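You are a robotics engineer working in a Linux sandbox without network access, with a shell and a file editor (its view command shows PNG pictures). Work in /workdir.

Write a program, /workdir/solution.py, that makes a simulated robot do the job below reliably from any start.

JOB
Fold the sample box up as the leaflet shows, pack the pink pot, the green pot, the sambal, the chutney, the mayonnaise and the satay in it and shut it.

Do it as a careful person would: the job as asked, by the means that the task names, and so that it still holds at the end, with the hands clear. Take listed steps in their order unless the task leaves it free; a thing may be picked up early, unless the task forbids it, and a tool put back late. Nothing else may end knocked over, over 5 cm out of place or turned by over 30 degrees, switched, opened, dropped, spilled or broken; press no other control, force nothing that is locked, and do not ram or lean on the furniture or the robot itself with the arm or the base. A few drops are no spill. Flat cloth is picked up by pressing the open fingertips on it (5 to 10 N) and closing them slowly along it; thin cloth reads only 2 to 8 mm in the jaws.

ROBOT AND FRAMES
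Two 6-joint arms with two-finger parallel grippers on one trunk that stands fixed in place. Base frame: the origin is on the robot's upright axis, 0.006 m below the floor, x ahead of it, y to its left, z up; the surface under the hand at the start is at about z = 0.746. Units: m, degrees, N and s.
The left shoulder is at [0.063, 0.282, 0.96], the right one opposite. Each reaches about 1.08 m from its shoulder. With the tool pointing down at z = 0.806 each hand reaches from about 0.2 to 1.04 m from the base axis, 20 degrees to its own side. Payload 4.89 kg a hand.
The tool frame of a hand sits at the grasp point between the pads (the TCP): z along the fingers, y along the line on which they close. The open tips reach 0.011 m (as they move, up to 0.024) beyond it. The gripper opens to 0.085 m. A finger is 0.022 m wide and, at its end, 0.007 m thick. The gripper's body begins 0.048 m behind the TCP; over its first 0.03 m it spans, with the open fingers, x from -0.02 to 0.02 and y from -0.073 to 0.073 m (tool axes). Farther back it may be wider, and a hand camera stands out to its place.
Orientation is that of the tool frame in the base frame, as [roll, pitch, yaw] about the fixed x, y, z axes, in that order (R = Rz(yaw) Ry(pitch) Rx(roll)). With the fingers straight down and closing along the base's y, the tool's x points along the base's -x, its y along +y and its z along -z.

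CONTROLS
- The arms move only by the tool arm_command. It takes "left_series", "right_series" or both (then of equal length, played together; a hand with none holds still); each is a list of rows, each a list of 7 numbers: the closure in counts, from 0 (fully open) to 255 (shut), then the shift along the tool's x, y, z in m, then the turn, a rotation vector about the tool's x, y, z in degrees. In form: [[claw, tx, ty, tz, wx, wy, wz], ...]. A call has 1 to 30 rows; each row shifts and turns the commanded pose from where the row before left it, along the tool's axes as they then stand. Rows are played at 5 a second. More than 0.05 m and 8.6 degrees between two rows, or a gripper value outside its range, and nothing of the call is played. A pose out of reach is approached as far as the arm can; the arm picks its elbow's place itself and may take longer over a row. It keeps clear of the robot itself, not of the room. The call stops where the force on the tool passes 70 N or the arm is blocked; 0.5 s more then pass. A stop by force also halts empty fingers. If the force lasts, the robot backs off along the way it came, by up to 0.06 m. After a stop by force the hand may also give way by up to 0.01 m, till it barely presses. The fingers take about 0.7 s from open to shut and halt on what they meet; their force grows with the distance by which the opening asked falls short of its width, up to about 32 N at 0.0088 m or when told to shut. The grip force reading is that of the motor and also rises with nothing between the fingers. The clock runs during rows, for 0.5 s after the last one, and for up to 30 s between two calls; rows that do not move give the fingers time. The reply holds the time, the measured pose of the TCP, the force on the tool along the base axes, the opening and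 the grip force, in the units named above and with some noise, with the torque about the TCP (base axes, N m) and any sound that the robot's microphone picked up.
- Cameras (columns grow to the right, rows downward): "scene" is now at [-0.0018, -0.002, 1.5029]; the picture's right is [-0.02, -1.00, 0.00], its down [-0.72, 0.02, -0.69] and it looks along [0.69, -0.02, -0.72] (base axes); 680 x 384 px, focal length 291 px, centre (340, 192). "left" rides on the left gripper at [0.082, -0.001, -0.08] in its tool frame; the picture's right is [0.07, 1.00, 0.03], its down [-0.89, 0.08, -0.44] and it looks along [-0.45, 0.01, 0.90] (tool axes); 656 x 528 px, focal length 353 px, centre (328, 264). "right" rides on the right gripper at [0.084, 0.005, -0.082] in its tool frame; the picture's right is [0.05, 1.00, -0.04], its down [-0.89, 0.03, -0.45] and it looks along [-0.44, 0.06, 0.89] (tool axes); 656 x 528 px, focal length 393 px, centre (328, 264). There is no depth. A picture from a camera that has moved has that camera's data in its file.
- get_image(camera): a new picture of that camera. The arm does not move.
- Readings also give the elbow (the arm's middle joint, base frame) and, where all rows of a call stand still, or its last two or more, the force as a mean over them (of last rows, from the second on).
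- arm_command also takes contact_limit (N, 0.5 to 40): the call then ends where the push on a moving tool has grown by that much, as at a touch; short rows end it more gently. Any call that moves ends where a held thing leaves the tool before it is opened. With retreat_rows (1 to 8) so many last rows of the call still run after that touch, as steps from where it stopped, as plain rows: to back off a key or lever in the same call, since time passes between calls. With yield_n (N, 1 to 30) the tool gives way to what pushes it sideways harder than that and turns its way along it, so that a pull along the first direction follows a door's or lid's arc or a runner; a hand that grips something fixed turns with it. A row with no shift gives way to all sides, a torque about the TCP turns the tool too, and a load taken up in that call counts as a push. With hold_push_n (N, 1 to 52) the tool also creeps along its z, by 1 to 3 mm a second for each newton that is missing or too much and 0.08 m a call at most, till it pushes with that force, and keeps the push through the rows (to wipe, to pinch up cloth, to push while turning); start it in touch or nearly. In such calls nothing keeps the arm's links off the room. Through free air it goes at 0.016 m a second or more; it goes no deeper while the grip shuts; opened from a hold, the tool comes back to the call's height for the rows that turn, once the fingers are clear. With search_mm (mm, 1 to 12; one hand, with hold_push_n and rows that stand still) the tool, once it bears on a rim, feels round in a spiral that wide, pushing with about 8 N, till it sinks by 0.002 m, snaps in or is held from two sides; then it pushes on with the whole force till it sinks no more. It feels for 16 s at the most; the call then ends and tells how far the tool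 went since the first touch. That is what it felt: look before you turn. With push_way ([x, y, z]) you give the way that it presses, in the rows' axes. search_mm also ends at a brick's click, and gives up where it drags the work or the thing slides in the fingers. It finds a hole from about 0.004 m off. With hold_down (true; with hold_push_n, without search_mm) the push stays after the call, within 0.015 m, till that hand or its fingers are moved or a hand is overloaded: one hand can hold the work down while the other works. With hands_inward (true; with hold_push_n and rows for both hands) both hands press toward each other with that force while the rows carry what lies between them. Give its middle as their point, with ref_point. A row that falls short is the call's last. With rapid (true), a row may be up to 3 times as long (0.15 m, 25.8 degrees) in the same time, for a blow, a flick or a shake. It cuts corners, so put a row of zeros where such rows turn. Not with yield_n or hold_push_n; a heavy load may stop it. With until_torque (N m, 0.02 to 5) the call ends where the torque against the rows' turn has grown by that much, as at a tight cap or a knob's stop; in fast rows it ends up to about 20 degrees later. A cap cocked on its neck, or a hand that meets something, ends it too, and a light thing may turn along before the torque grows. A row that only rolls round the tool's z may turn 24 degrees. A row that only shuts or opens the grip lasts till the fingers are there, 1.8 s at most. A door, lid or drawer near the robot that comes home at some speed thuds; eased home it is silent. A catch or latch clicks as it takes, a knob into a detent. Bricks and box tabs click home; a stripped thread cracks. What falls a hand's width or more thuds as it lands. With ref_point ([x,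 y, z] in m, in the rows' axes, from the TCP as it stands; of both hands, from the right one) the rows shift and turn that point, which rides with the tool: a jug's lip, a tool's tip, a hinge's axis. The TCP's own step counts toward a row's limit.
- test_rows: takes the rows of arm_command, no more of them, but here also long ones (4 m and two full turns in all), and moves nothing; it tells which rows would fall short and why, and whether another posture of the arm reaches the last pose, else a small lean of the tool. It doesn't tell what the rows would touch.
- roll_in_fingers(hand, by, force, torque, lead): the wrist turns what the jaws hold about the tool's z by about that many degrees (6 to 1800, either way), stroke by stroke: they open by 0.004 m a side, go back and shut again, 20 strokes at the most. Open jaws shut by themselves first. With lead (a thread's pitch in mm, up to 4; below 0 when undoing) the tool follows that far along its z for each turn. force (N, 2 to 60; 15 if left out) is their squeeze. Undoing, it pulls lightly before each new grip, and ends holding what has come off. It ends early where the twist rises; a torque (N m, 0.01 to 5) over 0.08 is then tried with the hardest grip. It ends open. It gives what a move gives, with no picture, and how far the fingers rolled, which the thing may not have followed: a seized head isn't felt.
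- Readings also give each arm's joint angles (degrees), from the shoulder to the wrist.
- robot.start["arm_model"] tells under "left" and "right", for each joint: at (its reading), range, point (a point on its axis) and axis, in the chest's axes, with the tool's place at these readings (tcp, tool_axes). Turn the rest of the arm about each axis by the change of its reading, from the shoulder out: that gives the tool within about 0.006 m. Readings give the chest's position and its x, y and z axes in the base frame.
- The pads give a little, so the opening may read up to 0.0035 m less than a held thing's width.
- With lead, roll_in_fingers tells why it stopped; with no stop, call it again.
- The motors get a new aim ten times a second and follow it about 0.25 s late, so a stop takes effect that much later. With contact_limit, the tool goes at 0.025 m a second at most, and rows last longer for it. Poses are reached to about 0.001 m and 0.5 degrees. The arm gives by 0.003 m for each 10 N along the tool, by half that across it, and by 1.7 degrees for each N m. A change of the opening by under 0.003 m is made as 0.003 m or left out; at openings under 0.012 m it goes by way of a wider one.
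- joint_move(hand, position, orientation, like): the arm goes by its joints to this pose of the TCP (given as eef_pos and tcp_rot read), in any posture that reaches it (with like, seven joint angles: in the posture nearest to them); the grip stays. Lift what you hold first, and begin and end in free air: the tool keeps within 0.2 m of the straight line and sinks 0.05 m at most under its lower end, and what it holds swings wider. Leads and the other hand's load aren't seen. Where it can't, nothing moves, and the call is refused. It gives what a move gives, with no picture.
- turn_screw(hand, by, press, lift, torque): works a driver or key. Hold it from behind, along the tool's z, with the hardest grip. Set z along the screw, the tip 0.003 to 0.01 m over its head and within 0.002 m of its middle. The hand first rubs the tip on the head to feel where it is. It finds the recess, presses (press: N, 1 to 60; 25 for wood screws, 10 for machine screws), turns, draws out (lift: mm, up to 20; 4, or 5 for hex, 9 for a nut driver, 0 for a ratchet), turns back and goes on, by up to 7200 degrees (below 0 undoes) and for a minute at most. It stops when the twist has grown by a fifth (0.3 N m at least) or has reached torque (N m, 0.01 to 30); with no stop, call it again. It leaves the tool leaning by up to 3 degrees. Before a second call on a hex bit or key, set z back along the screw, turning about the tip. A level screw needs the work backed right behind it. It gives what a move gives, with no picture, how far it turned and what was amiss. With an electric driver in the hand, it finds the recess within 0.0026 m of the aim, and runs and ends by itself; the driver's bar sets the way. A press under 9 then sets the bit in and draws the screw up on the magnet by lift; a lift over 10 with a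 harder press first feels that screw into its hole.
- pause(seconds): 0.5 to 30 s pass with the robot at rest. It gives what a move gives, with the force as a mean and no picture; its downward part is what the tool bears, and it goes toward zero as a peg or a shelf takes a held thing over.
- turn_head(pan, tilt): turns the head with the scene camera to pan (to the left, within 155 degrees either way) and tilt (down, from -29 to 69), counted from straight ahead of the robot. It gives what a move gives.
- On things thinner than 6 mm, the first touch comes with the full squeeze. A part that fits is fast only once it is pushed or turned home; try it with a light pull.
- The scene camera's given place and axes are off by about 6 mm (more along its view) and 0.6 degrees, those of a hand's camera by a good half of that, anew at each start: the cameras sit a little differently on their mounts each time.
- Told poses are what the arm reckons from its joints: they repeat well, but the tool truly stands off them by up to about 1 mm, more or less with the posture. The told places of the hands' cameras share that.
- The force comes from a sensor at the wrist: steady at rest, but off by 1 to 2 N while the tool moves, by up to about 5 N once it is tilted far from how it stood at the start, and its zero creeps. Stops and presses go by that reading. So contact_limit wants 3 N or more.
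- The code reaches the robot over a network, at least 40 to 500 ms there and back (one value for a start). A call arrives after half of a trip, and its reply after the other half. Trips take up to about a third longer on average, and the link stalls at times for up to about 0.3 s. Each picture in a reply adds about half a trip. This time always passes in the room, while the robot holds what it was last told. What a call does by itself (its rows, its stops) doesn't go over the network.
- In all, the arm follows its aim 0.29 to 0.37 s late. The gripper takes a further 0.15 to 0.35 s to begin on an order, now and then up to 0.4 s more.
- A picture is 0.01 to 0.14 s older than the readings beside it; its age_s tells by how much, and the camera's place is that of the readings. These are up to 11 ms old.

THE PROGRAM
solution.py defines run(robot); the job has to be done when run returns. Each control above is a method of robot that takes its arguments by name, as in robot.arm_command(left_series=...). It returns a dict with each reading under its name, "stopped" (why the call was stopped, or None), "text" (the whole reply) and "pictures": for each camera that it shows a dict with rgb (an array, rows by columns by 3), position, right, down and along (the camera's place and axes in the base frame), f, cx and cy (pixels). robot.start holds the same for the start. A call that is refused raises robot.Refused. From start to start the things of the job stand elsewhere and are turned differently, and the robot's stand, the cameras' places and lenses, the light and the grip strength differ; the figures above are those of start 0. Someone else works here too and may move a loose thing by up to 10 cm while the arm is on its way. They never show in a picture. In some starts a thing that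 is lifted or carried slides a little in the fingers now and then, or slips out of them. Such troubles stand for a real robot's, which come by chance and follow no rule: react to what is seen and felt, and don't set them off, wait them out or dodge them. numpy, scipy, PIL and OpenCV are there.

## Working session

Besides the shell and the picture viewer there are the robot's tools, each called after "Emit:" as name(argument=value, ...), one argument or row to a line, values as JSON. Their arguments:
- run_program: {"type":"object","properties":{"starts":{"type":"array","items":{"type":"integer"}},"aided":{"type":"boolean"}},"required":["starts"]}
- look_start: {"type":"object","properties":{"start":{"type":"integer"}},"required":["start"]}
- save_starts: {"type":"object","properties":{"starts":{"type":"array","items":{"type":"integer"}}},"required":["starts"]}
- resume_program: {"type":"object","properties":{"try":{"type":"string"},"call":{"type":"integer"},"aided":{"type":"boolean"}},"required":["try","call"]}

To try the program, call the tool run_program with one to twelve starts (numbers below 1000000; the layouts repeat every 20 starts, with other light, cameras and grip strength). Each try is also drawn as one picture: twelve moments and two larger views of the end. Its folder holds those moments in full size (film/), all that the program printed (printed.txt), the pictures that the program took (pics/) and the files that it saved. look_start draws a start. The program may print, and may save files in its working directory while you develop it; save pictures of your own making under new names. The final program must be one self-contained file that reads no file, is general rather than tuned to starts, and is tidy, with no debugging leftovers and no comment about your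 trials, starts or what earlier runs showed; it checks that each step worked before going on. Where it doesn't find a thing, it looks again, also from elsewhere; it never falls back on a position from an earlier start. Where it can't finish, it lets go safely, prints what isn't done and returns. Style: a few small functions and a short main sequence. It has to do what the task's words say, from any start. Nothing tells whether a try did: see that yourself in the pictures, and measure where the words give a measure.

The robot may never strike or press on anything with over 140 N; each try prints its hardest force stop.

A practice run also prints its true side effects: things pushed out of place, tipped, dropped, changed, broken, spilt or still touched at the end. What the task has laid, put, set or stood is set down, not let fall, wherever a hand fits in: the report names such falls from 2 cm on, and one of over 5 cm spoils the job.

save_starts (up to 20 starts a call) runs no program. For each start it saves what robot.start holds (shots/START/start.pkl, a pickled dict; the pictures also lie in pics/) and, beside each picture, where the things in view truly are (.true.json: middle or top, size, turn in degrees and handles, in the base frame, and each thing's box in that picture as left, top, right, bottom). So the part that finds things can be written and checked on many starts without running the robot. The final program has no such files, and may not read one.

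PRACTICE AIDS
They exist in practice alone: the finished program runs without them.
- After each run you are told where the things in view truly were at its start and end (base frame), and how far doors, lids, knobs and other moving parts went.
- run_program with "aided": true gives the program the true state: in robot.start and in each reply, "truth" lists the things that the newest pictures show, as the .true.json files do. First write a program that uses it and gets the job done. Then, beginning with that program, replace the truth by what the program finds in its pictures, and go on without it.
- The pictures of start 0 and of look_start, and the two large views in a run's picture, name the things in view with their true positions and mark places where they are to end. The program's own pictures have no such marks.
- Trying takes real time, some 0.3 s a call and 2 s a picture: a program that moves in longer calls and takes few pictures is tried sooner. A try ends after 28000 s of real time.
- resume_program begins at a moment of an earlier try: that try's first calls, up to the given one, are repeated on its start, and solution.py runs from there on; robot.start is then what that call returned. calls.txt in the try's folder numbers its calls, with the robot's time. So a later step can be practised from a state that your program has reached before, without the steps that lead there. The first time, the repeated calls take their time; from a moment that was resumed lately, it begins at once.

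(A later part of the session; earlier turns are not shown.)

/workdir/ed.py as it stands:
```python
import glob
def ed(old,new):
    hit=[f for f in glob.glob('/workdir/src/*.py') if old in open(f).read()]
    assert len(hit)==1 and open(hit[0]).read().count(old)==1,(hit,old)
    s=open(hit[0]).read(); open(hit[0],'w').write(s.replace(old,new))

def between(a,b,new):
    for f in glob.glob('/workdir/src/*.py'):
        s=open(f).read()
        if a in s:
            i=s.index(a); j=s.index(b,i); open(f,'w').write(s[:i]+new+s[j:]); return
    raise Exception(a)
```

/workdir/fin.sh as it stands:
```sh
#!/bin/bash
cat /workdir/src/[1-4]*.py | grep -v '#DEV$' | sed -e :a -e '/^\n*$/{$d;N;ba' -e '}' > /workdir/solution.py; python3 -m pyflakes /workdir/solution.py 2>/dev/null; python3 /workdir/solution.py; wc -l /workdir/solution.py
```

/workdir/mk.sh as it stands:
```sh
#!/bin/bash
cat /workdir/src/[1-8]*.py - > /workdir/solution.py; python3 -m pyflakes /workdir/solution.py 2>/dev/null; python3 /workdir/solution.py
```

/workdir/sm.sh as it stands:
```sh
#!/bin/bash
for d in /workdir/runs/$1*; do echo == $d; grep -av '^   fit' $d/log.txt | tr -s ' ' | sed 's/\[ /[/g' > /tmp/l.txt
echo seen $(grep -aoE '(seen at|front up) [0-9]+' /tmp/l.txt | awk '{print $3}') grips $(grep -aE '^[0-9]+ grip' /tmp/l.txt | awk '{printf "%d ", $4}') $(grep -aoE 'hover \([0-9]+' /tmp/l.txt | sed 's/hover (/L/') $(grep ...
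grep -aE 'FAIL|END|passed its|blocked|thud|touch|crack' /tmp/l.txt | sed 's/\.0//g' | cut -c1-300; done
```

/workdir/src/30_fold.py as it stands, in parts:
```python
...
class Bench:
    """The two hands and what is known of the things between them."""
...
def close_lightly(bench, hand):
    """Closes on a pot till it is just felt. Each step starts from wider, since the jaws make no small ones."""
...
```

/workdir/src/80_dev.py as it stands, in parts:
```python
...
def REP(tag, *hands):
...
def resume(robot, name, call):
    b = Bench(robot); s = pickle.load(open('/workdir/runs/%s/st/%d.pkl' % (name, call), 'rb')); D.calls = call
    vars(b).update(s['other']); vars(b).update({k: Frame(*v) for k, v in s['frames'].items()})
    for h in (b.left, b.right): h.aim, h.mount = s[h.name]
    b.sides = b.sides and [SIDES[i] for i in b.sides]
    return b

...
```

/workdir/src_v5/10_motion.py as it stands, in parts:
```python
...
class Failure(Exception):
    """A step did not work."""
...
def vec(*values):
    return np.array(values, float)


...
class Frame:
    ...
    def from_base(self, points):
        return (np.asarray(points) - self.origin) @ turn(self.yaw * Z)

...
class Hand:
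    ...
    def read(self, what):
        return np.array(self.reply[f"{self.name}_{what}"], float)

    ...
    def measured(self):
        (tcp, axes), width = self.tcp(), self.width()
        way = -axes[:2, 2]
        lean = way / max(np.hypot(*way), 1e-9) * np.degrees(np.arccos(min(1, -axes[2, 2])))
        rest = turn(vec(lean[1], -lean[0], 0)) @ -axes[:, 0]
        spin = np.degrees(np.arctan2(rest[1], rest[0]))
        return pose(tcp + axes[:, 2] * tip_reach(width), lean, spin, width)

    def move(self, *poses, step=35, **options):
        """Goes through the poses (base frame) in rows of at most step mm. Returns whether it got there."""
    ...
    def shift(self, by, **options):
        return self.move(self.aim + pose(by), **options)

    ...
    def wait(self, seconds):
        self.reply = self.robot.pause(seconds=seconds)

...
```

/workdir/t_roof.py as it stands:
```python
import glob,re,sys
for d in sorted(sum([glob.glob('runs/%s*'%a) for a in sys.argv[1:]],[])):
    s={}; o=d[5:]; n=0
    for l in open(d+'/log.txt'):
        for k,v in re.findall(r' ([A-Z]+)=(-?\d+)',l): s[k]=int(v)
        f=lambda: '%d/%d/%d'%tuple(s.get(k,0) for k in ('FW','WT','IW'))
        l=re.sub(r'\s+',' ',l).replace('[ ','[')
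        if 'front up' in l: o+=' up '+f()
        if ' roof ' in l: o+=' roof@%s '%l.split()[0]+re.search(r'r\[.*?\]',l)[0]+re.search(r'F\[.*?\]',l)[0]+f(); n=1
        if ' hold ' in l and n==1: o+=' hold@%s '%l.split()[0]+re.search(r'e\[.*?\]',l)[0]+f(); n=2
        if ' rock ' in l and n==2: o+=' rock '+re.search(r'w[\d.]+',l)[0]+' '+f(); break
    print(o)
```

Emit:
resume_program(
  try="084_start212",
  call=371,
)

```text
start 212: the program ran to its end; ended at 3144 s after 706 calls; force stops 0; side effects: the hand isn't clear of pot satay; picture: runs/088_start212/film.png
truly, at the start (base frame, m): sample box middle [0.664, 0.213, 0.739], turned 125.0 degrees; pink pot middle [0.888, -0.088, 0.752], turned -72.0 degrees; sample box inside top [0.663, 0.212, 0.741], turned 125.0 degrees; green pot middle [0.55, -0.141, 0.752], turned -129.0 degrees; sambal middle [0.815, -0.106, 0.752], turned 18.0 degrees; chutney middle [0.706, -0.082, 0.752], turned 147.0 degrees; mayonnaise middle [0.571, -0.05, 0.752], turned -165.0 degrees; satay middle [0.813, 0.002, 0.752], turned -91.0 degrees; rack frame middle [0.777, -0.419, 0.766], turned -83.0 degrees; sample box right side middle [0.594, 0.314, 0.739], turned to 0.0 degrees (shut 90.0, open 0.0); top rail middle [0.745, -0.231, 0.744], turned 8.0 degrees; sample box right back ear middle [0.51, 0.256, 0.739], turned to 0.0 degrees (shut 90.0, open 0.0); sample box right front ear middle [0.681, 0.374, 0.739], turned to -0.0 degrees (shut 90.0, open 0.0); top rail middle [0.759, -0.17, 0.744], turned 10.0 degrees; sample box front wall middle [0.749, 0.271, 0.739], turned to -0.0 degrees (shut 90.0, open 0.0); sample box back wall middle [0.579, 0.154, 0.739], turned to -0.0 degrees (shut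 90.0, open 0.0)
truly, at the end (base frame, m): sample box middle [0.575, 0.11, 0.739], turned 4.0 degrees; pink pot middle [0.521, 0.076, 0.755], turned -69.0 degrees; sample box inside top [0.575, 0.112, 0.741], turned 4.0 degrees; green pot middle [0.58, 0.078, 0.755], turned -124.0 degrees; sambal middle [0.816, -0.106, 0.752], turned 14.0 degrees; chutney middle [0.708, -0.081, 0.752], turned 146.0 degrees; mayonnaise middle [0.571, -0.05, 0.752], turned -169.0 degrees; satay middle [0.814, 0.002, 0.752], turned -91.0 degrees; sample box right side middle [0.677, 0.117, 0.761], turned to 89.1 degrees (shut 90.0, open 0.0); top rail middle [0.759, -0.17, 0.744], turned 10.0 degrees; sample box wall top middle [0.581, 0.032, 0.782], turned to 88.1 degrees (shut 90.0, open 0.0); sample box inner wall middle [0.581, 0.036, 0.761], turned to 91.0 degrees (shut 90.0, open 0.0); top rail middle [0.745, -0.231, 0.744], turned 8.0 degrees; sample box lid flap middle [0.56, 0.329, 0.891], turned to 61.4 degrees (shut 90.0, open 0.0); sample box right back ear middle [0.647, 0.194, 0.761], turned to 89.7 degrees (shut 90.0, open 0.0); sample box left lid wing middle [0.468, 0.262, 0.835], turned to 93.6 degrees (shut 90.0, open 0.0)
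truly, parts that move: sample box right side turns from 90 (shut) to 0 (open) degrees: 0 at the start, 0 to 89.1 on the way, 89.1 at the end; sample box right back ear turns from 90 (shut) to 0 (open) degrees: 0 at the start, 0 to 89.7 on the way, 89.7 at the end; sample box right front ear turns from 90 (shut) to 0 (open) degrees: -0 at the start, -0 to -0 on the way, -0 at the end; sample box front wall turns from 90 (shut) to 0 (open) degrees: -0 at the start, -0 to -0 on the way, -0 at the end; sample box back wall turns from 90 (shut) to 0 (open) degrees: -0 at the start, -0 to -0 on the way, -0 at the end; sample box lid flap turns from 90 (shut) to 0 (open) degrees: 61.4 at the start, 61.4 to 61.4 on the way, 61.4 at the end; sample box wall top turns from 90 (shut) to 0 (open) degrees: 88.1 at the start, 88.1 to 88.1 on the way, 88.1 at the end; sample box inner wall turns from 90 (shut) to 0 (open) degrees: 91 at the start, 91 to 91 on the way, 91 at the end
0  46.9:0.9>0.5/-0.9 46.7:0.9>1.2/-0.7 46.9:1.1>0.4/0.0 46.3:2.4>2.0/-1.0 46.4:2.6>1.7/-0.3 46.7:1.3>0.8/-1.9 46.4:1.1>1.0/-0.1 46.2:1.9>2.1/-0.9 46.6:1.4>1.4/-1.2 46.1:2.3>2.5/-1.3 46.4:1.3>1.1/-0.8 45.8:2.6>3.0/-2.0
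1  46.1:1.1>0.9/-1.0 45.5:2.8>2.3/-0.1 45.7:0.9>0.6/-0.6 46.3:0.9>0.1/-1.4 46.1:1.0>1.3/-1.4 45.5:2.6>2.9/-1.2 45.6:2.1>2.2/-0.4 45.3:3.4>2.9/-0.8 45.7:1.7>1.6/-0.9 45.8:1.6>1.6/-0.9 45.5:2.6>2.4/-0.6 45.6:2.6>1.9/0.1
2  46.7:0.7>0.8/-1.2 45.9:4.3>4.0/-1.1 46.2:2.2>2.0/-1.1 45.7:3.5>4.1/0.2 45.5:4.4>5.0/-1.5 46.3:1.0>1.8/-0.2 45.5:4.7>4.3/-0.6 46.0:2.0>2.2/-0.3 45.4:5.6>5.5/-0.6 45.8:3.0>2.2/-1.4 45.5:5.0>4.8/-0.4 46.1:2.3>1.8/-0.4
3  47.0:1.4>1.3/-1.2 46.4:3.3>3.5/-0.7 46.8:2.1>2.6/0.4 46.8:2.4>1.8/-0.4 46.4:3.2>3.0/-0.5 46.9:1.8>2.0/-0.2 46.4:3.9>3.0/-1.8 46.9:1.9>2.0/0.0 46.5:3.9>3.5/-1.5 46.3:4.6>4.1/-1.3 46.7:2.1>1.6/-0.6 46.2:4.5>4.1/-1.5
```

```bash
cd /workdir && python3 - <<'E'
from ed import ed, between
between('def close_lightly','def set_in_box','''def close_lightly(bench, hand):
    """Closes on a pot till it is just felt: a millimetre more brings the full squeeze, which cracks thin plastic.
    Each step starts from wider, since the jaws make no small ones."""
    width = max(bench.pot_widths, default=51) + 1.7
    for _ in range(90):
        hand.move(*[vec(*hand.aim[:6], opening) for opening in [width + 4] * 4 + [width] * 5])
        squeeze = hand.read("grip_force")
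        if 1.05 < squeeze < 8:
            REP(" grip %.1f %.1f" % (width, squeeze), hand)  #DEV
            hand.loaded = True
            bench.pot_widths.append(width)
            return
        width += 0.5 if squeeze >= 8 else -0.15
    raise Failure("the fingers missed the pot")


''')
E
python3 - <<'E'
import numpy as np
v=[0.3,0,0.4,0,0.2,0,0.1,0,0.1,0.1,0,0,0.1,0.1,0,0,0.1,0.1,0.1,0,0.1,0.3,0,0.1,0,0.1,0.1,0.1,0.1,0.1,0,0.2,0,0.5,0,0,0.2,0.1,0.3,0.1,0]
print(np.mean(v),np.std(v))
E
./mk.sh <<'E'
def run(robot):
    b=Bench(robot); hand=b.right; v=[]
    for w in np.arange(53,41,-0.1):
        hand.move(*[vec(*hand.aim[:6], o) for o in [w+4]*4+[w]*5]); v.append(float(hand.read('grip_force')))
    print(dict(zip(*[x.tolist() for x in np.unique(v,return_counts=True)])))
E
```

```text
0.09999999999999999 0.11686974195815551
```

Emit:
resume_program(
  try="084_start211",
  call=2,
)

```text
start 211: the program ran to its end; ended at 349 s after 120 calls; force stops 0; side effects: none; picture: runs/089_start211/film.png
truly, at the start (base frame, m): sample box middle [0.695, 0.145, 0.735], turned -3.0 degrees; pink pot middle [0.724, -0.188, 0.747], turned -114.0 degrees; sample box inside top [0.695, 0.146, 0.736], turned -3.0 degrees; green pot middle [0.954, -0.121, 0.747], turned -28.0 degrees; sambal middle [0.8, -0.067, 0.747], turned 168.0 degrees; chutney middle [0.818, -0.175, 0.747], turned -112.0 degrees; mayonnaise middle [0.592, -0.049, 0.747], turned 59.0 degrees; satay middle [0.619, -0.187, 0.747], turned -36.0 degrees; sample box left back ear middle [0.577, 0.253, 0.735], turned to 0.0 degrees (shut 90.0, open 0.0); sample box back wall middle [0.7, 0.248, 0.735], turned to -0.0 degrees (shut 90.0, open 0.0); sample box left lid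 wing middle [0.591, 0.354, 0.735], turned to 0.0 degrees (shut 90.0, open 0.0); sample box lid middle [0.705, 0.346, 0.735], turned to 0.0 degrees (shut 90.0, open 0.0); sample box left side middle [0.572, 0.151, 0.735], turned to 0.0 degrees (shut 90.0, open 0.0); rack frame middle [0.753, -0.482, 0.761], turned -83.0 degrees; sample box lid flap middle [0.709, 0.439, 0.735], turned to 0.0 degrees (shut 90.0, open 0.0); sample box right lid wing middle [0.818, 0.343, 0.735], turned to 0.0 degrees (shut 90.0, open 0.0)
truly, at the end (base frame, m): sample box middle [0.695, 0.145, 0.735], turned -3.0 degrees; pink pot middle [0.724, -0.188, 0.747], turned -114.0 degrees; sample box inside top [0.695, 0.146, 0.736], turned -3.0 degrees; green pot middle [0.954, -0.121, 0.747], turned -28.0 degrees; sambal middle [0.8, -0.067, 0.747], turned 168.0 degrees; chutney middle [0.818, -0.175, 0.747], turned -112.0 degrees; mayonnaise middle [0.592, -0.049, 0.747], turned 59.0 degrees; satay middle [0.619, -0.187, 0.747], turned -36.0 degrees; sample box left lid wing middle [0.591, 0.354, 0.735], turned to 0.0 degrees (shut 90.0, open 0.0); sample box left back ear middle [0.577, 0.253, 0.735], turned to 0.0 degrees (shut 90.0, open 0.0); sample box lid flap middle [0.709, 0.439, 0.735], turned to 0.0 degrees (shut 90.0, open 0.0); sample box lid middle [0.705, 0.346, 0.735], turned to 0.0 degrees (shut 90.0, open 0.0)
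truly, parts that move: sample box left back ear turns from 90 (shut) to 0 (open) degrees: 0 at the start, 0 to 0 on the way, 0 at the end; sample box back wall turns from 90 (shut) to 0 (open) degrees: -0 at the start, -0 to -0 on the way, -0 at the end; sample box left lid wing turns from 90 (shut) to 0 (open) degrees: 0 at the start, 0 to 0 on the way, 0 at the end; sample box lid turns from 90 (shut) to 0 (open) degrees: 0 at the start, 0 to 0 on the way, 0 at the end; sample box left side turns from 90 (shut) to 0 (open) degrees: 0 at the start, 0 to 0 on the way, 0 at the end; sample box lid flap turns from 90 (shut) to 0 (open) degrees: 0 at the start, 0 to 0 on the way, 0 at the end; sample box right lid wing turns from 90 (shut) to 0 (open) degrees: 0 at the start, 0 to 0 on the way, 0 at the end; sample box inner wall turns from 90 (shut) to 0 (open) degrees: 0 at the start, 0 to 0 on the way, 0 at the end
{0.0: 60, 0.1: 45, 0.2: 15}
```

```bash
cd /workdir && python3 - <<'E'
from ed import ed, between
ed('''        if 1.05 < squeeze < 8:
            REP(" grip %.1f %.1f" % (width, squeeze), hand)  #DEV
            hand.loaded = True
            bench.pot_widths.append(width)
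            return
''','''        if 1 < squeeze < 8:
            hand.shift(5 * Z)
            if hand.read("grip_force") > 0.8:  # still felt off the table
                REP(" grip %.1f %.1f" % (width, squeeze), hand)  #DEV
                hand.loaded = True
                bench.pot_widths.append(width)
                return
            hand.shift(-5 * Z)
''')
E
./mk.sh </dev/null; rm -rf src_v5; cp -r src src_v5
```

```text
(no output)
```

Emit:
run_program(
  starts=[206,214,215,216,217,218,219],
  aided=true,
)

```text
start 206: the program ran to its end; ended at 1482 s after 570 calls; force stops 1, the hardest at 70 N; side effects: none; picture: runs/090_start206/film.png
truly, at the start (base frame, m): sample box middle [0.562, 0.142, 0.738], turned 9.0 degrees; pink pot middle [0.85, -0.188, 0.752], turned -179.0 degrees; sample box inside top [0.562, 0.143, 0.74], turned 9.0 degrees; green pot middle [0.699, -0.069, 0.752], turned 122.0 degrees; sambal middle [0.752, -0.162, 0.752], turned -129.0 degrees; chutney middle [0.535, -0.246, 0.752], turned -116.0 degrees; mayonnaise middle [0.626, -0.18, 0.752], turned -173.0 degrees; satay middle [0.494, -0.097, 0.752], turned 84.0 degrees; sample box right back ear middle [0.667, 0.262, 0.738], turned to 0.0 degrees (shut 90.0, open 0.0); sample box right lid wing middle [0.642, 0.361, 0.738], turned to 0.0 degrees (shut 90.0, open 0.0); sample box right side middle [0.684, 0.161, 0.738], turned to 0.0 degrees (shut 90.0, open 0.0); top rail middle [0.698, -0.374, 0.743], turned -1.0 degrees; sample box back wall middle [0.546, 0.243, 0.738], turned to -0.0 degrees (shut 90.0, open 0.0); top rail middle [0.662, -0.293, 0.743], turned 7.0 degrees; sample box lid middle [0.53, 0.34, 0.738], turned to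 0.0 degrees (shut 90.0, open 0.0); rack frame middle [0.649, -0.555, 0.765], turned -88.0 degrees
truly, at the end (base frame, m): sample box inside top [0.574, 0.11, 0.74], turned 4.0 degrees; rack frame middle [0.649, -0.555, 0.765], turned -88.0 degrees; sample box back wall middle [0.568, 0.191, 0.76], turned to 87.3 degrees (shut 90.0, open 0.0); top rail middle [0.662, -0.293, 0.743], turned 7.0 degrees; top rail middle [0.698, -0.374, 0.743], turned -1.0 degrees; sample box left lid wing middle [0.478, 0.106, 0.762], turned to 93.9 degrees (shut 90.0, open 0.0); sample box lid middle [0.573, 0.115, 0.778], turned to 95.2 degrees (shut 90.0, open 0.0); sample box left side middle [0.472, 0.101, 0.76], turned to 89.6 degrees (shut 90.0, open 0.0)
truly, parts that move: sample box right back ear turns from 90 (shut) to 0 (open) degrees: 0 at the start, -7.2 to 154.9 on the way, 89.7 at the end; sample box right lid wing turns from 90 (shut) to 0 (open) degrees: 0 at the start, 0 to 155.1 on the way, 92.2 at the end; sample box right side turns from 90 (shut) to 0 (open) degrees: 0 at the start, 0 to 137.8 on the way, 89.2 at the end; sample box back wall turns from 90 (shut) to 0 (open) degrees: -0 at the start, -0.1 to 90.6 on the way, 87.3 at the end; sample box lid turns from 90 (shut) to 0 (open) degrees: 0 at the start, -0.3 to 95.2 on the way, 95.2 at the end; sample box right front ear turns from 90 (shut) to 0 (open) degrees: -0 at the start, -7.2 to 138.7 on the way, 89.5 at the end; sample box lid flap turns from 90 (shut) to 0 (open) degrees: 0 at the start, 0 to 108.7 on the way, 84.4 at the end; sample box left lid wing turns from 90 (shut) to 0 (open) degrees: 0 at the start, 0 to 157.8 on the way, 93.9 at the end
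The box is folded, packed and shut.

start 214: the program ran to its end; ended at 1612 s after 601 calls; force stops 0; side effects: none; picture: runs/090_start214/film.png
truly, at the start (base frame, m): sample box middle [0.672, 0.161, 0.75], turned 1.0 degrees; pink pot middle [0.822, -0.095, 0.763], turned -72.0 degrees; sample box inside top [0.672, 0.162, 0.751], turned 1.0 degrees; green pot middle [0.902, -0.114, 0.763], turned 157.0 degrees; sambal middle [0.643, -0.106, 0.763], turned 38.0 degrees; chutney middle [0.565, -0.148, 0.763], turned -83.0 degrees; mayonnaise middle [0.915, 0.03, 0.763], turned 127.0 degrees; satay middle [0.731, -0.077, 0.763], turned -164.0 degrees; top rail middle [0.849, -0.257, 0.754], turned 8.0 degrees; sample box back wall middle [0.67, 0.264, 0.75], turned to -0.0 degrees (shut 90.0, open 0.0); sample box left side middle [0.549, 0.159, 0.75], turned to 0.0 degrees (shut 90.0, open 0.0); top rail middle [0.854, -0.169, 0.754], turned -3.0 degrees; sample box left back ear middle [0.547, 0.261, 0.75], turned to 0.0 degrees (shut 90.0, open 0.0); sample box inner wall middle [0.674, 0.008, 0.75], turned to 0.0 degrees (shut 90.0, open 0.0); sample box front wall middle [0.673, 0.057, 0.75], turned to -0.0 degrees (shut 90.0, open 0.0); sample box lid middle [0.669, 0.362, 0.75], turned to 0.0 degrees (shut 90.0, open 0.0)
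truly, at the end (base frame, m): sample box inside top [0.574, 0.113, 0.751], turned 4.0 degrees; sample box back wall middle [0.569, 0.193, 0.771], turned to 88.1 degrees (shut 90.0, open 0.0); sample box left lid wing middle [0.479, 0.108, 0.773], turned to 95.0 degrees (shut 90.0, open 0.0); sample box left side middle [0.473, 0.104, 0.771], turned to 89.5 degrees (shut 90.0, open 0.0); sample box lid middle [0.574, 0.117, 0.79], turned to 94.4 degrees (shut 90.0, open 0.0)
truly, parts that move: sample box back wall turns from 90 (shut) to 0 (open) degrees: -0 at the start, -0.1 to 90.6 on the way, 88.1 at the end; sample box left side turns from 90 (shut) to 0 (open) degrees: 0 at the start, 0 to 140.2 on the way, 89.5 at the end; sample box left back ear turns from 90 (shut) to 0 (open) degrees: 0 at the start, -12.1 to 151.5 on the way, 89.4 at the end; sample box inner wall turns from 90 (shut) to 0 (open) degrees: 0 at the start, -0.2 to 110 on the way, 86.6 at the end; sample box front wall turns from 90 (shut) to 0 (open) degrees: -0 at the start, -0 to 92.7 on the way, 89.3 at the end; sample box lid turns from 90 (shut) to 0 (open) degrees: 0 at the start, 0 to 94.4 on the way, 94.4 at the end; sample box left lid wing turns from 90 (shut) to 0 (open) degrees: 0 at the start, 0 to 159.6 on the way, 95 at the end; sample box wall top turns from 90 (shut) to 0 (open) degrees: -0 at the start, -0 to 98 on the way, 92.4 at the end
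The box is folded, packed and shut.

start 215: the program ran to its end; ended at 1315 s after 544 calls; force stops 0; side effects: none; picture: runs/090_start215/film.png
truly, at the start (base frame, m): sample box middle [0.701, 0.205, 0.746], turned -6.0 degrees; pink pot middle [0.623, -0.031, 0.759], turned 102.0 degrees; sample box inside top [0.701, 0.206, 0.748], turned -6.0 degrees; green pot middle [0.466, -0.078, 0.759], turned 58.0 degrees; sambal middle [0.959, -0.146, 0.759], turned -157.0 degrees; chutney middle [0.704, -0.072, 0.759], turned -63.0 degrees; mayonnaise middle [0.771, -0.117, 0.759], turned 37.0 degrees; satay middle [0.575, -0.116, 0.759], turned -3.0 degrees; sample box left side middle [0.578, 0.217, 0.746], turned to 0.0 degrees (shut 90.0, open 0.0); sample box left front ear middle [0.568, 0.112, 0.746], turned to -0.0 degrees (shut 90.0, open 0.0); top rail middle [0.72, -0.209, 0.751], turned 0.0 degrees; top rail middle [0.72, -0.26, 0.751], turned -1.0 degrees; sample box left back ear middle [0.588, 0.319, 0.746], turned to 0.0 degrees (shut 90.0, open 0.0); sample box front wall middle [0.691, 0.102, 0.746], turned to -0.0 degrees (shut 90.0, open 0.0); sample box wall top middle [0.688, 0.077, 0.746], turned to -0.0 degrees (shut 90.0, open 0.0); sample box back wall middle [0.711, 0.308, 0.746], turned to -0.0 degrees (shut 90.0, open 0.0)
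truly, at the end (base frame, m): sample box inside top [0.578, 0.129, 0.748], turned 5.0 degrees; rack frame middle [0.667, -0.458, 0.773], turned -102.0 degrees; sample box back wall middle [0.571, 0.209, 0.768], turned to 87.2 degrees (shut 90.0, open 0.0); sample box left lid wing middle [0.482, 0.124, 0.769], turned to 93.1 degrees (shut 90.0, open 0.0); sample box lid middle [0.577, 0.134, 0.786], turned to 95.2 degrees (shut 90.0, open 0.0); sample box left side middle [0.477, 0.119, 0.768], turned to 90.0 degrees (shut 90.0, open 0.0)
truly, parts that move: sample box left side turns from 90 (shut) to 0 (open) degrees: 0 at the start, 0 to 141 on the way, 90 at the end; sample box left front ear turns from 90 (shut) to 0 (open) degrees: -0 at the start, -13.9 to 136.7 on the way, 89.5 at the end; sample box left back ear turns from 90 (shut) to 0 (open) degrees: 0 at the start, -13.9 to 155.9 on the way, 89.4 at the end; sample box front wall turns from 90 (shut) to 0 (open) degrees: -0 at the start, -0 to 93.1 on the way, 89.3 at the end; sample box wall top turns from 90 (shut) to 0 (open) degrees: -0 at the start, -0 to 98 on the way, 92 at the end; sample box back wall turns from 90 (shut) to 0 (open) degrees: -0 at the start, -0.1 to 90.6 on the way, 87.2 at the end; sample box inner wall turns from 90 (shut) to 0 (open) degrees: 0 at the start, -1.2 to 110 on the way, 87 at the end; sample box left lid wing turns from 90 (shut) to 0 (open) degrees: 0 at the start, 0 to 156.8 on the way, 93.1 at the end
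The box is folded, packed and shut.

start 216: the program ran to its end; ended at 1325 s after 559 calls; force stops 0; side effects: none; picture: runs/090_start216/film.png
truly, at the start (base frame, m): sample box middle [0.559, 0.165, 0.735], turned 43.0 degrees; pink pot middle [0.73, -0.15, 0.749], turned 20.0 degrees; sample box inside top [0.558, 0.166, 0.737], turned 43.0 degrees; green pot middle [0.823, -0.156, 0.749], turned -35.0 degrees; sambal middle [0.625, -0.177, 0.749], turned -103.0 degrees; chutney middle [0.82, -0.066, 0.749], turned 38.0 degrees; mayonnaise middle [0.552, -0.141, 0.749], turned 166.0 degrees; satay middle [0.807, 0.022, 0.749], turned -151.0 degrees; sample box right side middle [0.65, 0.249, 0.735], turned to 0.0 degrees (shut 90.0, open 0.0); sample box right front ear middle [0.721, 0.172, 0.735], turned to -0.0 degrees (shut 90.0, open 0.0); sample box right back ear middle [0.58, 0.324, 0.735], turned to 0.0 degrees (shut 90.0, open 0.0); sample box front wall middle [0.63, 0.089, 0.735], turned to -0.0 degrees (shut 90.0, open 0.0); sample box wall top middle [0.647, 0.071, 0.735], turned to -0.0 degrees (shut 90.0, open 0.0); sample box inner wall middle [0.663, 0.053, 0.735], turned to 0.0 degrees (shut 90.0, open 0.0); leaflet middle [0.971, 0.248, 0.866], turned -80.0 degrees; sample box back wall middle [0.489, 0.241, 0.735], turned to -0.0 degrees (shut 90.0, open 0.0)
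truly, at the end (base frame, m): sample box inside top [0.576, 0.11, 0.737], turned 4.0 degrees; sample box left back ear middle [0.493, 0.181, 0.757], turned to 89.5 degrees (shut 90.0, open 0.0); sample box back wall middle [0.57, 0.19, 0.757], turned to 89.5 degrees (shut 90.0, open 0.0); sample box left lid wing middle [0.48, 0.104, 0.758], turned to 92.1 degrees (shut 90.0, open 0.0)
truly, parts that move: sample box right side turns from 90 (shut) to 0 (open) degrees: 0 at the start, 0 to 139.9 on the way, 89.4 at the end; sample box right front ear turns from 90 (shut) to 0 (open) degrees: -0 at the start, -11.6 to 138.1 on the way, 89.5 at the end; sample box right back ear turns from 90 (shut) to 0 (open) degrees: 0 at the start, -11.6 to 153.7 on the way, 89.5 at the end; sample box front wall turns from 90 (shut) to 0 (open) degrees: -0 at the start, -0 to 92.7 on the way, 89.3 at the end; sample box wall top turns from 90 (shut) to 0 (open) degrees: -0 at the start, -0 to 98 on the way, 91.3 at the end; sample box inner wall turns from 90 (shut) to 0 (open) degrees: 0 at the start, 0 to 108.7 on the way, 87.8 at the end; sample box back wall turns from 90 (shut) to 0 (open) degrees: -0 at the start, -0.1 to 90.6 on the way, 89.5 at the end; sample box right lid wing turns from 90 (shut) to 0 (open) degrees: 0 at the start, 0 to 155.6 on the way, 92.3 at the end
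The box is folded, packed and shut.

start 217: the program ran to its end; ended at 1433 s after 554 calls; force stops 0; side effects: none; picture: runs/090_start217/film.png
truly, at the start (base frame, m): sample box middle [0.75, 0.087, 0.75], turned -12.0 degrees; pink pot middle [0.527, -0.193, 0.763], turned -92.0 degrees; sample box inside top [0.751, 0.088, 0.752], turned -12.0 degrees; green pot middle [0.772, -0.178, 0.763], turned -79.0 degrees; sambal middle [0.561, -0.126, 0.763], turned -125.0 degrees; chutney middle [0.648, -0.186, 0.763], turned -116.0 degrees; mayonnaise middle [0.655, -0.306, 0.763], turned 20.0 degrees; satay middle [0.791, -0.269, 0.763], turned 56.0 degrees; sample box left back ear middle [0.65, 0.212, 0.75], turned to 0.0 degrees (shut 90.0, open 0.0); sample box left side middle [0.63, 0.111, 0.75], turned to 0.0 degrees (shut 90.0, open 0.0); sample box left lid wing middle [0.68, 0.309, 0.75], turned to 0.0 degrees (shut 90.0, open 0.0); sample box left front ear middle [0.609, 0.008, 0.75], turned to -0.0 degrees (shut 90.0, open 0.0); sample box back wall middle [0.771, 0.188, 0.75], turned to -0.0 degrees (shut 90.0, open 0.0); top rail middle [0.723, -0.412, 0.755], turned -3.0 degrees; sample box lid middle [0.791, 0.284, 0.75], turned to 0.0 degrees (shut 90.0, open 0.0); rack frame middle [0.695, -0.595, 0.777], turned -92.0 degrees
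truly, at the end (base frame, m): sample box inside top [0.579, 0.111, 0.752], turned 4.0 degrees; sample box back wall middle [0.573, 0.192, 0.772], turned to 88.2 degrees (shut 90.0, open 0.0); top rail middle [0.723, -0.412, 0.755], turned -3.0 degrees; sample box left lid wing middle [0.484, 0.107, 0.774], turned to 96.5 degrees (shut 90.0, open 0.0); top rail middle [0.725, -0.361, 0.755], turned -2.0 degrees; sample box left side middle [0.478, 0.102, 0.772], turned to 89.5 degrees (shut 90.0, open 0.0); sample box lid middle [0.579, 0.116, 0.79], turned to 94.3 degrees (shut 90.0, open 0.0); rack frame middle [0.695, -0.595, 0.777], turned -92.0 degrees
truly, parts that move: sample box left back ear turns from 90 (shut) to 0 (open) degrees: 0 at the start, -11.1 to 153.6 on the way, 89.4 at the end; sample box left side turns from 90 (shut) to 0 (open) degrees: 0 at the start, 0 to 139.6 on the way, 89.5 at the end; sample box left lid wing turns from 90 (shut) to 0 (open) degrees: 0 at the start, 0 to 162.1 on the way, 96.5 at the end; sample box left front ear turns from 90 (shut) to 0 (open) degrees: -0 at the start, -11.1 to 138.5 on the way, 89.5 at the end; sample box back wall turns from 90 (shut) to 0 (open) degrees: -0 at the start, -0.1 to 91.3 on the way, 88.2 at the end; sample box lid turns from 90 (shut) to 0 (open) degrees: 0 at the start, -0.1 to 94.3 on the way, 94.3 at the end; sample box front wall turns from 90 (shut) to 0 (open) degrees: -0 at the start, -0 to 92.6 on the way, 89.3 at the end; sample box wall top turns from 90 (shut) to 0 (open) degrees: -0 at the start, -0 to 98.4 on the way, 92.2 at the end
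The box is folded, packed and shut.

start 218: the program ran to its end; ended at 1398 s after 590 calls; force stops 0; side effects: none; picture: runs/090_start218/film.png
truly, at the start (base frame, m): sample box middle [0.695, 0.055, 0.738], turned 86.0 degrees; pink pot middle [0.533, -0.148, 0.751], turned -63.0 degrees; sample box inside top [0.693, 0.055, 0.74], turned 86.0 degrees; green pot middle [0.562, -0.207, 0.751], turned 51.0 degrees; sambal middle [0.696, -0.182, 0.751], turned -153.0 degrees; chutney middle [0.834, -0.214, 0.751], turned -62.0 degrees; mayonnaise middle [0.906, -0.298, 0.751], turned -150.0 degrees; satay middle [0.654, -0.24, 0.751], turned 61.0 degrees; sample box right back ear middle [0.601, 0.184, 0.738], turned to 0.0 degrees (shut 90.0, open 0.0); sample box right side middle [0.703, 0.177, 0.738], turned to 0.0 degrees (shut 90.0, open 0.0); sample box back wall middle [0.592, 0.062, 0.738], turned to -0.0 degrees (shut 90.0, open 0.0); sample box right lid wing middle [0.499, 0.182, 0.738], turned to 0.0 degrees (shut 90.0, open 0.0); top rail middle [0.698, -0.379, 0.743], turned -8.0 degrees; sample box lid middle [0.494, 0.068, 0.738], turned to 0.0 degrees (shut 90.0, open 0.0); top rail middle [0.7, -0.303, 0.743], turned 0.0 degrees; sample box right front ear middle [0.808, 0.17, 0.738], turned to -0.0 degrees (shut 90.0, open 0.0)
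truly, at the end (base frame, m): sample box inside top [0.575, 0.113, 0.74], turned 4.0 degrees; rack frame middle [0.619, -0.569, 0.765], turned -93.0 degrees; sample box back wall middle [0.569, 0.194, 0.76], turned to 87.8 degrees (shut 90.0, open 0.0); top rail middle [0.698, -0.379, 0.743], turned -8.0 degrees; sample box left lid wing middle [0.477, 0.109, 0.762], turned to 89.5 degrees (shut 90.0, open 0.0); top rail middle [0.7, -0.303, 0.743], turned 0.0 degrees; sample box lid middle [0.574, 0.118, 0.778], turned to 94.7 degrees (shut 90.0, open 0.0); sample box left side middle [0.473, 0.104, 0.76], turned to 89.5 degrees (shut 90.0, open 0.0)
truly, parts that move: sample box right back ear turns from 90 (shut) to 0 (open) degrees: 0 at the start, -9.9 to 154.7 on the way, 89.4 at the end; sample box right side turns from 90 (shut) to 0 (open) degrees: 0 at the start, 0 to 139.1 on the way, 89.2 at the end; sample box back wall turns from 90 (shut) to 0 (open) degrees: -0 at the start, -0.1 to 91.1 on the way, 87.8 at the end; sample box right lid wing turns from 90 (shut) to 0 (open) degrees: 0 at the start, 0 to 153.4 on the way, 91 at the end; sample box lid turns from 90 (shut) to 0 (open) degrees: 0 at the start, 0 to 94.7 on the way, 94.7 at the end; sample box right front ear turns from 90 (shut) to 0 (open) degrees: -0 at the start, -10 to 139.5 on the way, 89.5 at the end; sample box front wall turns from 90 (shut) to 0 (open) degrees: -0 at the start, -0 to 92.6 on the way, 89.3 at the end; sample box wall top turns from 90 (shut) to 0 (open) degrees: -0 at the start, -0 to 97.9 on the way, 91.3 at the end
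The box is folded, packed and shut.

start 219: the program ran to its end; ended at 1445 s after 566 calls; force stops 0; side effects: none; picture: runs/090_start219/film.png
truly, at the start (base frame, m): sample box middle [0.731, 0.032, 0.746], turned 10.0 degrees; pink pot middle [0.772, -0.301, 0.759], turned 90.0 degrees; sample box inside top [0.731, 0.034, 0.748], turned 10.0 degrees; green pot middle [0.883, -0.359, 0.759], turned -145.0 degrees; sambal middle [0.539, -0.173, 0.759], turned 170.0 degrees; chutney middle [0.618, -0.22, 0.759], turned 78.0 degrees; mayonnaise middle [0.894, -0.229, 0.759], turned -24.0 degrees; satay middle [0.698, -0.239, 0.759], turned -7.0 degrees; top rail middle [0.7, -0.365, 0.751], turned -6.0 degrees; top rail middle [0.695, -0.415, 0.751], turned -6.0 degrees; sample box left back ear middle [0.591, 0.11, 0.746], turned to 0.0 degrees (shut 90.0, open 0.0); sample box left lid wing middle [0.582, 0.212, 0.746], turned to 0.0 degrees (shut 90.0, open 0.0); sample box left side middle [0.61, 0.01, 0.746], turned to 0.0 degrees (shut 90.0, open 0.0); sample box back wall middle [0.712, 0.133, 0.746], turned to -0.0 degrees (shut 90.0, open 0.0); sample box lid middle [0.694, 0.23, 0.746], turned to 0.0 degrees (shut 90.0, open 0.0); rack frame middle [0.641, -0.599, 0.773], turned -98.0 degrees
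truly, at the end (base frame, m): sample box inside top [0.577, 0.112, 0.748], turned 4.0 degrees; sample box back wall middle [0.571, 0.192, 0.768], turned to 87.2 degrees (shut 90.0, open 0.0); top rail middle [0.695, -0.415, 0.751], turned -6.0 degrees; rack frame middle [0.641, -0.599, 0.773], turned -98.0 degrees; top rail middle [0.698, -0.355, 0.751], turned -5.0 degrees; sample box left lid wing middle [0.481, 0.108, 0.77], turned to 95.3 degrees (shut 90.0, open 0.0); sample box lid middle [0.576, 0.117, 0.786], turned to 95.1 degrees (shut 90.0, open 0.0); sample box left side middle [0.475, 0.103, 0.768], turned to 89.6 degrees (shut 90.0, open 0.0)
truly, parts that move: sample box left back ear turns from 90 (shut) to 0 (open) degrees: 0 at the start, -12.2 to 152.5 on the way, 89.3 at the end; sample box left lid wing turns from 90 (shut) to 0 (open) degrees: 0 at the start, 0 to 160.2 on the way, 95.3 at the end; sample box left side turns from 90 (shut) to 0 (open) degrees: 0 at the start, 0 to 140.2 on the way, 89.6 at the end; sample box back wall turns from 90 (shut) to 0 (open) degrees: -0 at the start, -0.1 to 91.6 on the way, 87.2 at the end; sample box lid turns from 90 (shut) to 0 (open) degrees: 0 at the start, -0.3 to 95.1 on the way, 95.1 at the end; sample box left front ear turns from 90 (shut) to 0 (open) degrees: -0 at the start, -12.2 to 140.1 on the way, 89.5 at the end; sample box inner wall turns from 90 (shut) to 0 (open) degrees: 0 at the start, -0.1 to 106.6 on the way, 85.5 at the end; sample box wall top turns from 90 (shut) to 0 (open) degrees: -0 at the start, -0 to 98 on the way, 93.5 at the end
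The box is folded, packed and shut.
```

```bash
cd /workdir && ./sm.sh 090; python3 t_roof.py 090
```

```text
== /workdir/runs/090_start206
seen 83 82 90 90 80 72 53 39 65 95 95 7 89 grips 2 2 1 1 2 1 L0 L0 L0 L0 L0 L0 pin gre sam chu may sat
182 rock 0 r[-1 -78 21] w9.4 F[-1 2 -1] e[1 0 0] IW=110 WT=70 stopped in row 4 (right hand): the held thing left the tool; the commanded pose is now the measured one stopped in row 4 (left hand): the force on the tool passed its limit at 70 N (the readings are from after the stop); the commanded pos
END BW=88 FW=89 IW=90 LBE=90 LFE=90 LLW=94 LS=89 L=95 LF=85 RBE=90 RFE=90 RLW=92 RS=89 WT=89 [-61, -32, 18] [-0, -34, 18] [-61, 32, 18] [60, -33, 18] [1, 33, 18] [61, 32, 18]
== /workdir/runs/090_start214
seen 84 83 88 90 78 76 52 39 66 97 96 4 90 grips 3 2 2 2 1 2 L0 L0 L0 L0 L0 L21 L0 pin gre sam chu may sat
END BW=90 FW=89 IW=87 LBE=89 LFE=90 LLW=95 LS=88 L=94 LF=85 RBE=90 RFE=90 RLW=94 RS=89 WT=92 [-60, -32, 17] [2, -30, 17] [-59, 35, 17] [59, -31, 17] [62, 37, 17] [1, 34, 17]
== /workdir/runs/090_start215
seen 84 83 92 90 78 78 50 39 65 95 93 7 89 grips 2 2 1 1 1 1 L0 L0 L14 L0 L0 L0 pin gre sam chu may sat
END BW=91 FW=89 IW=87 LBE=90 LFE=90 LLW=93 LS=90 L=95 LF=84 RBE=90 RFE=90 RLW=91 RS=90 WT=92 [-59, -35, 17] [-0, -34, 17] [60, 33, 17] [-60, 32, 17] [60, -34, 17] [1, 34, 17]
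== /workdir/runs/090_start216
seen 83 83 92 88 72 70 54 38 66 94 94 6 89 grips 2 1 2 1 2 1 L0 L0 L0 L0 L0 L0 pin gre sam chu may sat
END BW=91 FW=89 IW=88 LBE=90 LFE=90 LLW=92 LS=88 L=92 LF=87 RBE=89 RFE=90 RLW=92 RS=90 WT=91 [-58, -33, 20] [-1, -33, 20] [-59, 33, 20] [59, -33, 19] [1, 34, 19] [61, 32, 19]
== /workdir/runs/090_start217
seen 83 83 90 106 74 72 52 39 66 97 96 4 89 grips 3 3 1 2 2 2 L0 L0 L0 L0 L0 L0 pin gre sam chu may sat
END BW=89 FW=89 IW=87 LBE=89 LFE=90 LLW=97 LS=88 L=94 LF=86 RBE=91 RFE=90 RLW=93 RS=89 WT=92 [-59, -32, 18] [2, -33, 18] [-60, 32, 18] [63, -32, 18] [1, 34, 18] [62, 35, 18]
== /workdir/runs/090_start218
seen 83 83 92 92 74 76 53 39 63 91 93 10 89 grips 1 1 2 2 1 2 L0 L0 L0 L0 L0 L0 pin gre sam chu may sat
END BW=88 FW=89 IW=88 LBE=89 LFE=90 LLW=90 LS=88 L=94 LF=85 RBE=89 RFE=90 RLW=91 RS=89 WT=90 [-60, -32, 18] [0, -32, 17] [-60, 35, 17] [61, -32, 17] [1, 36, 17] [62, 33, 17]
== /workdir/runs/090_start219
seen 83 82 90 90 78 74 53 39 66 96 96 0 89 grips 3 2 1 2 2 3 L0 L0 L0 L0 L0 L0 L0 pin gre sam chu may sat
END BW=89 FW=89 IW=86 LBE=89 LFE=90 LLW=95 LS=89 L=95 LF=84 RBE=89 RFE=90 RLW=95 RS=89 WT=93 [-57, -31, 17] [-1, -34, 17] [-61, 33, 17] [63, -33, 17] [2, 33, 17] [61, 34, 17]
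090_start206 up 2/49/15 roof@147 r[-1 -52 53]F[-2 -9 10]92/64/12 hold@165 e[0 0 0]89/78/7 rock w9.4 89/70/110
090_start214 up 15/52/14 roof@147 r[2 -54 54]F[-2 -12 12]93/59/14 hold@165 e[0 -1 0]89/76/7 rock w9.4 89/70/110
090_start215 up 17/19/0 roof@147 r[1 -55 53]F[-2 -13 12]93/57/13 hold@165 e[1 0 0]89/75/7 rock w18.4 89/90/72
090_start216 up 2/50/15 roof@148 r[0 -55 54]F[-1 -13 12]93/57/17 hold@166 e[1 0 0]89/75/10 rock w9.2 89/72/109
090_start217 up 14/50/14 roof@148 r[1 -54 54]F[-1 -13 12]93/60/14 hold@166 e[0 0 0]89/77/8 rock w9.1 89/71/110
090_start218 up 15/49/15 roof@148 r[1 -54 54]F[0 -11 11]93/60/13 hold@166 e[0 -1 0]91/76/7 rock w9.3 91/76/106
090_start219 up 15/52/14 roof@148 r[0 -54 53]F[-2 -15 15]92/61/14 hold@166 e[-1 -1 0]91/81/8 rock w9.4 91/74/107
```

```bash
cd /workdir && grep -a -B1 -A7 'passed its' runs/090_start206/log.txt | tr -s ' ' | sed 's/; the commanded pose is now the measured one//g' | cut -c1-600; sed -n 166,184p runs/090_start206/calls.txt | tr '\n' ';'; grep -ac 'held thing' runs/090*/log.txt runs/084*/log.txt | tr '\n' ' '
```

```text
165 hold l[ 1 50 7] w0.0 F[-1 -1 40] e[0 0 0] FW=89 IW=7
182 rock 0 r[ -1 -78 21] w9.4 F[-1 2 -1] e[1 0 0] IW=110 WT=70 stopped in row 4 (right hand): the held thing left the tool stopped in row 4 (left hand): the force on the tool passed its limit at 70 N (the readings are from after the stop)
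183 rock 0 r[ -1 -79 20] w9.4 F[-6 -1 5] e[1 0 0]
184 rock 4 r[ -1 -79 20] w10.1 F[-6 0 4] e[1 0 0] FW=91 IW=107 WT=73
185 rock 8 r[ 0 -80 20] w11.3 F[-5 -4 6] e[1 0 0] IW=102 WT=78
186 rock 12 r[ 0 -80 20] w12.9 F[-3 -6 4] e[1 0 0] IW=98 WT=82 heard: click, click
191 seat r[ -1 -76 45] w0.0 F[-9 -5 33] e[1 0 0] IW=89 WT=90
192 == roll_the_front_wall e[1 0 0] FW=89
 fit [572.16, 186.38, 4.85] [0.5, 0.94]
166 455.4 s arm_command;167 457.1 s arm_command;168 459.1 s arm_command;169 461.0 s arm_command;170 462.9 s arm_command;171 465.4 s arm_command;172 467.4 s arm_command;173 469.3 s arm_command;174 471.4 s arm_command;175 473.1 s arm_command;176 475.7 s arm_command;177 477.6 s arm_command;178 478.7 s arm_command;179 480.7 s arm_command;180 482.7 s arm_command;181 484.4 s arm_command;182 488.3 s arm_command;183 490.6 s arm_command;184 492.8 s arm_command;runs/090_start206/log.txt:1 runs/090_start214/log.txt:1 runs/090_start215/log.txt:0 runs/090_start216/log.txt:1 runs/090_start217/log.txt:0 runs/090_start218/log.txt:1 runs/090_start219/log.txt:1 runs/084_start206/log.txt:1 runs/084_start207/log.txt:0 runs/084_start208/log.txt:1 runs/084_start209/log.txt:1 runs/084_start210/log.txt:1 runs/084_start211/log.txt:1 runs/084_start212/log.txt:2 runs/084_start213/log.txt:0 
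```

```bash
cd /workdir && ./mk.sh <<'E'
def run(robot):
    b=resume(robot,"090_start206",165); h=b.left
    print(robot.start['stopped'], h.read('wrist_force'), b.box.from_base(h.measured()[:3]), b.box.from_base(h.aim[:3]))
    h.wait(1); print(h.read('wrist_force'), b.box.from_base(h.measured()[:3]))
    w=h.aim.copy(); h.aim[:6]=h.measured()[:6]
    for p in np.linspace(h.aim,w,5)[1:]:
        h.move(p,step=4); print(h.read('wrist_force'), b.box.from_base(h.measured()[:3]),h.trouble)
E
```

```text
(no output)
```

Emit:
resume_program(
  try="090_start206",
  call=176,
)

```text
start 206: the program ran to its end; ended at 483 s after 5 calls; force stops 0; side effects: sample box is still touched; sample box front is still touched; sample box inner is still touched; picture: runs/091_start206/film.png
truly, at the start (base frame, m): sample box middle [0.562, 0.142, 0.738], turned 9.0 degrees; pink pot middle [0.85, -0.188, 0.752], turned -179.0 degrees; sample box inside top [0.562, 0.143, 0.74], turned 9.0 degrees; green pot middle [0.699, -0.069, 0.752], turned 122.0 degrees; sambal middle [0.752, -0.162, 0.752], turned -129.0 degrees; chutney middle [0.535, -0.246, 0.752], turned -116.0 degrees; mayonnaise middle [0.626, -0.18, 0.752], turned -173.0 degrees; satay middle [0.494, -0.097, 0.752], turned 84.0 degrees; sample box right back ear middle [0.667, 0.262, 0.738], turned to 0.0 degrees (shut 90.0, open 0.0); sample box right lid wing middle [0.642, 0.361, 0.738], turned to 0.0 degrees (shut 90.0, open 0.0); sample box right side middle [0.684, 0.161, 0.738], turned to 0.0 degrees (shut 90.0, open 0.0); top rail middle [0.698, -0.374, 0.743], turned -1.0 degrees; sample box back wall middle [0.546, 0.243, 0.738], turned to -0.0 degrees (shut 90.0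, open 0.0); top rail middle [0.662, -0.293, 0.743], turned 7.0 degrees; sample box lid middle [0.53, 0.34, 0.738], turned to 0.0 degrees (shut 90.0, open 0.0); rack frame middle [0.649, -0.555, 0.765], turned -88.0 degrees
truly, at the end (base frame, m): sample box middle [0.573, 0.187, 0.738], turned 4.0 degrees; sample box inside top [0.573, 0.189, 0.74], turned 4.0 degrees; green pot middle [0.699, -0.069, 0.752], turned 122.0 degrees; sambal middle [0.752, -0.162, 0.752], turned -129.0 degrees; satay middle [0.494, -0.097, 0.752], turned 84.0 degrees; sample box wall top middle [0.579, 0.108, 0.782], turned to 90.1 degrees (shut 90.0, open 0.0); sample box inner wall middle [0.579, 0.12, 0.762], turned to 68.2 degrees (shut 90.0, open 0.0); sample box front wall middle [0.58, 0.105, 0.76], turned to 89.0 degrees (shut 90.0, open 0.0); sample box back wall middle [0.565, 0.29, 0.738], turned to 0.0 degrees (shut 90.0, open 0.0); sample box right front ear middle [0.654, 0.115, 0.76], turned to 89.7 degrees (shut 90.0, open 0.0); sample box right back ear middle [0.644, 0.271, 0.76], turned to 90.1 degrees (shut 90.0, open 0.0); sample box left back ear middle [0.49, 0.259, 0.76], turned to 89.4 degrees (shut 90.0, open 0.0); sample box right side middle [0.675, 0.195, 0.76], turned to 89.1 degrees (shut 90.0, open 0.0); sample box left side middle [0.472, 0.179, 0.76], turned to 89.1 degrees (shut 90.0, open 0.0); sample box lid middle [0.557, 0.388, 0.739], turned to -0.0 degrees (shut 90.0, open 0.0); sample box right lid wing middle [0.67, 0.399, 0.739], turned to 0.0 degrees (shut 90.0, open 0.0)
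truly, parts that move: sample box right back ear turns from 90 (shut) to 0 (open) degrees: 0 at the start, -7.2 to 154.9 on the way, 90.1 at the end; sample box right lid wing turns from 90 (shut) to 0 (open) degrees: 0 at the start, 0 to 0 on the way, 0 at the end; sample box right side turns from 90 (shut) to 0 (open) degrees: 0 at the start, 0 to 137.8 on the way, 89.1 at the end; sample box back wall turns from 90 (shut) to 0 (open) degrees: -0 at the start, -0 to 0.4 on the way, 0 at the end; sample box lid turns from 90 (shut) to 0 (open) degrees: 0 at the start, 0 to 0 on the way, -0 at the end; sample box right front ear turns from 90 (shut) to 0 (open) degrees: -0 at the start, -7.2 to 138.7 on the way, 89.7 at the end; sample box lid flap turns from 90 (shut) to 0 (open) degrees: 0 at the start, 0 to 0 on the way, 0 at the end; sample box left lid wing turns from 90 (shut) to 0 (open) degrees: 0 at the start, 0 to 0 on the way, 0 at the end
stopped in row 4 (right hand): the held thing left the tool; the commanded pose is now the measured one [-3.   0.1  4.8] [ 1.5 50.4  7.5] [-3.2 48.8 -8.4]
[-1.8  0.4  3.8] [ 1.5 50.8  7.6]
[-2.   1.3 13.1] [ 1.6 50.8  7.3] 
[-2.3  3.1 23.5] [ 1.5 50.7  7.2] 
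[-1.5  2.3 34.2] [ 1.4 50.6  7.1] 
[-0.9  4.2 42.2] [ 1.4 50.6  7. ]
```

```bash
cd /workdir && python3 - <<'E'
from ed import ed
ed('self.other.move(wanted, step=4)','self.other.move(wanted, step=2)')
E
./fin.sh; awk 'length>120' solution.py; grep -n 'DEV\|LOG\|REP(\|open(' solution.py; rm -rf src_v5; cp -r src src_v5; cp solution.py final_v5.py
```

```text
1050 /workdir/solution.py
```

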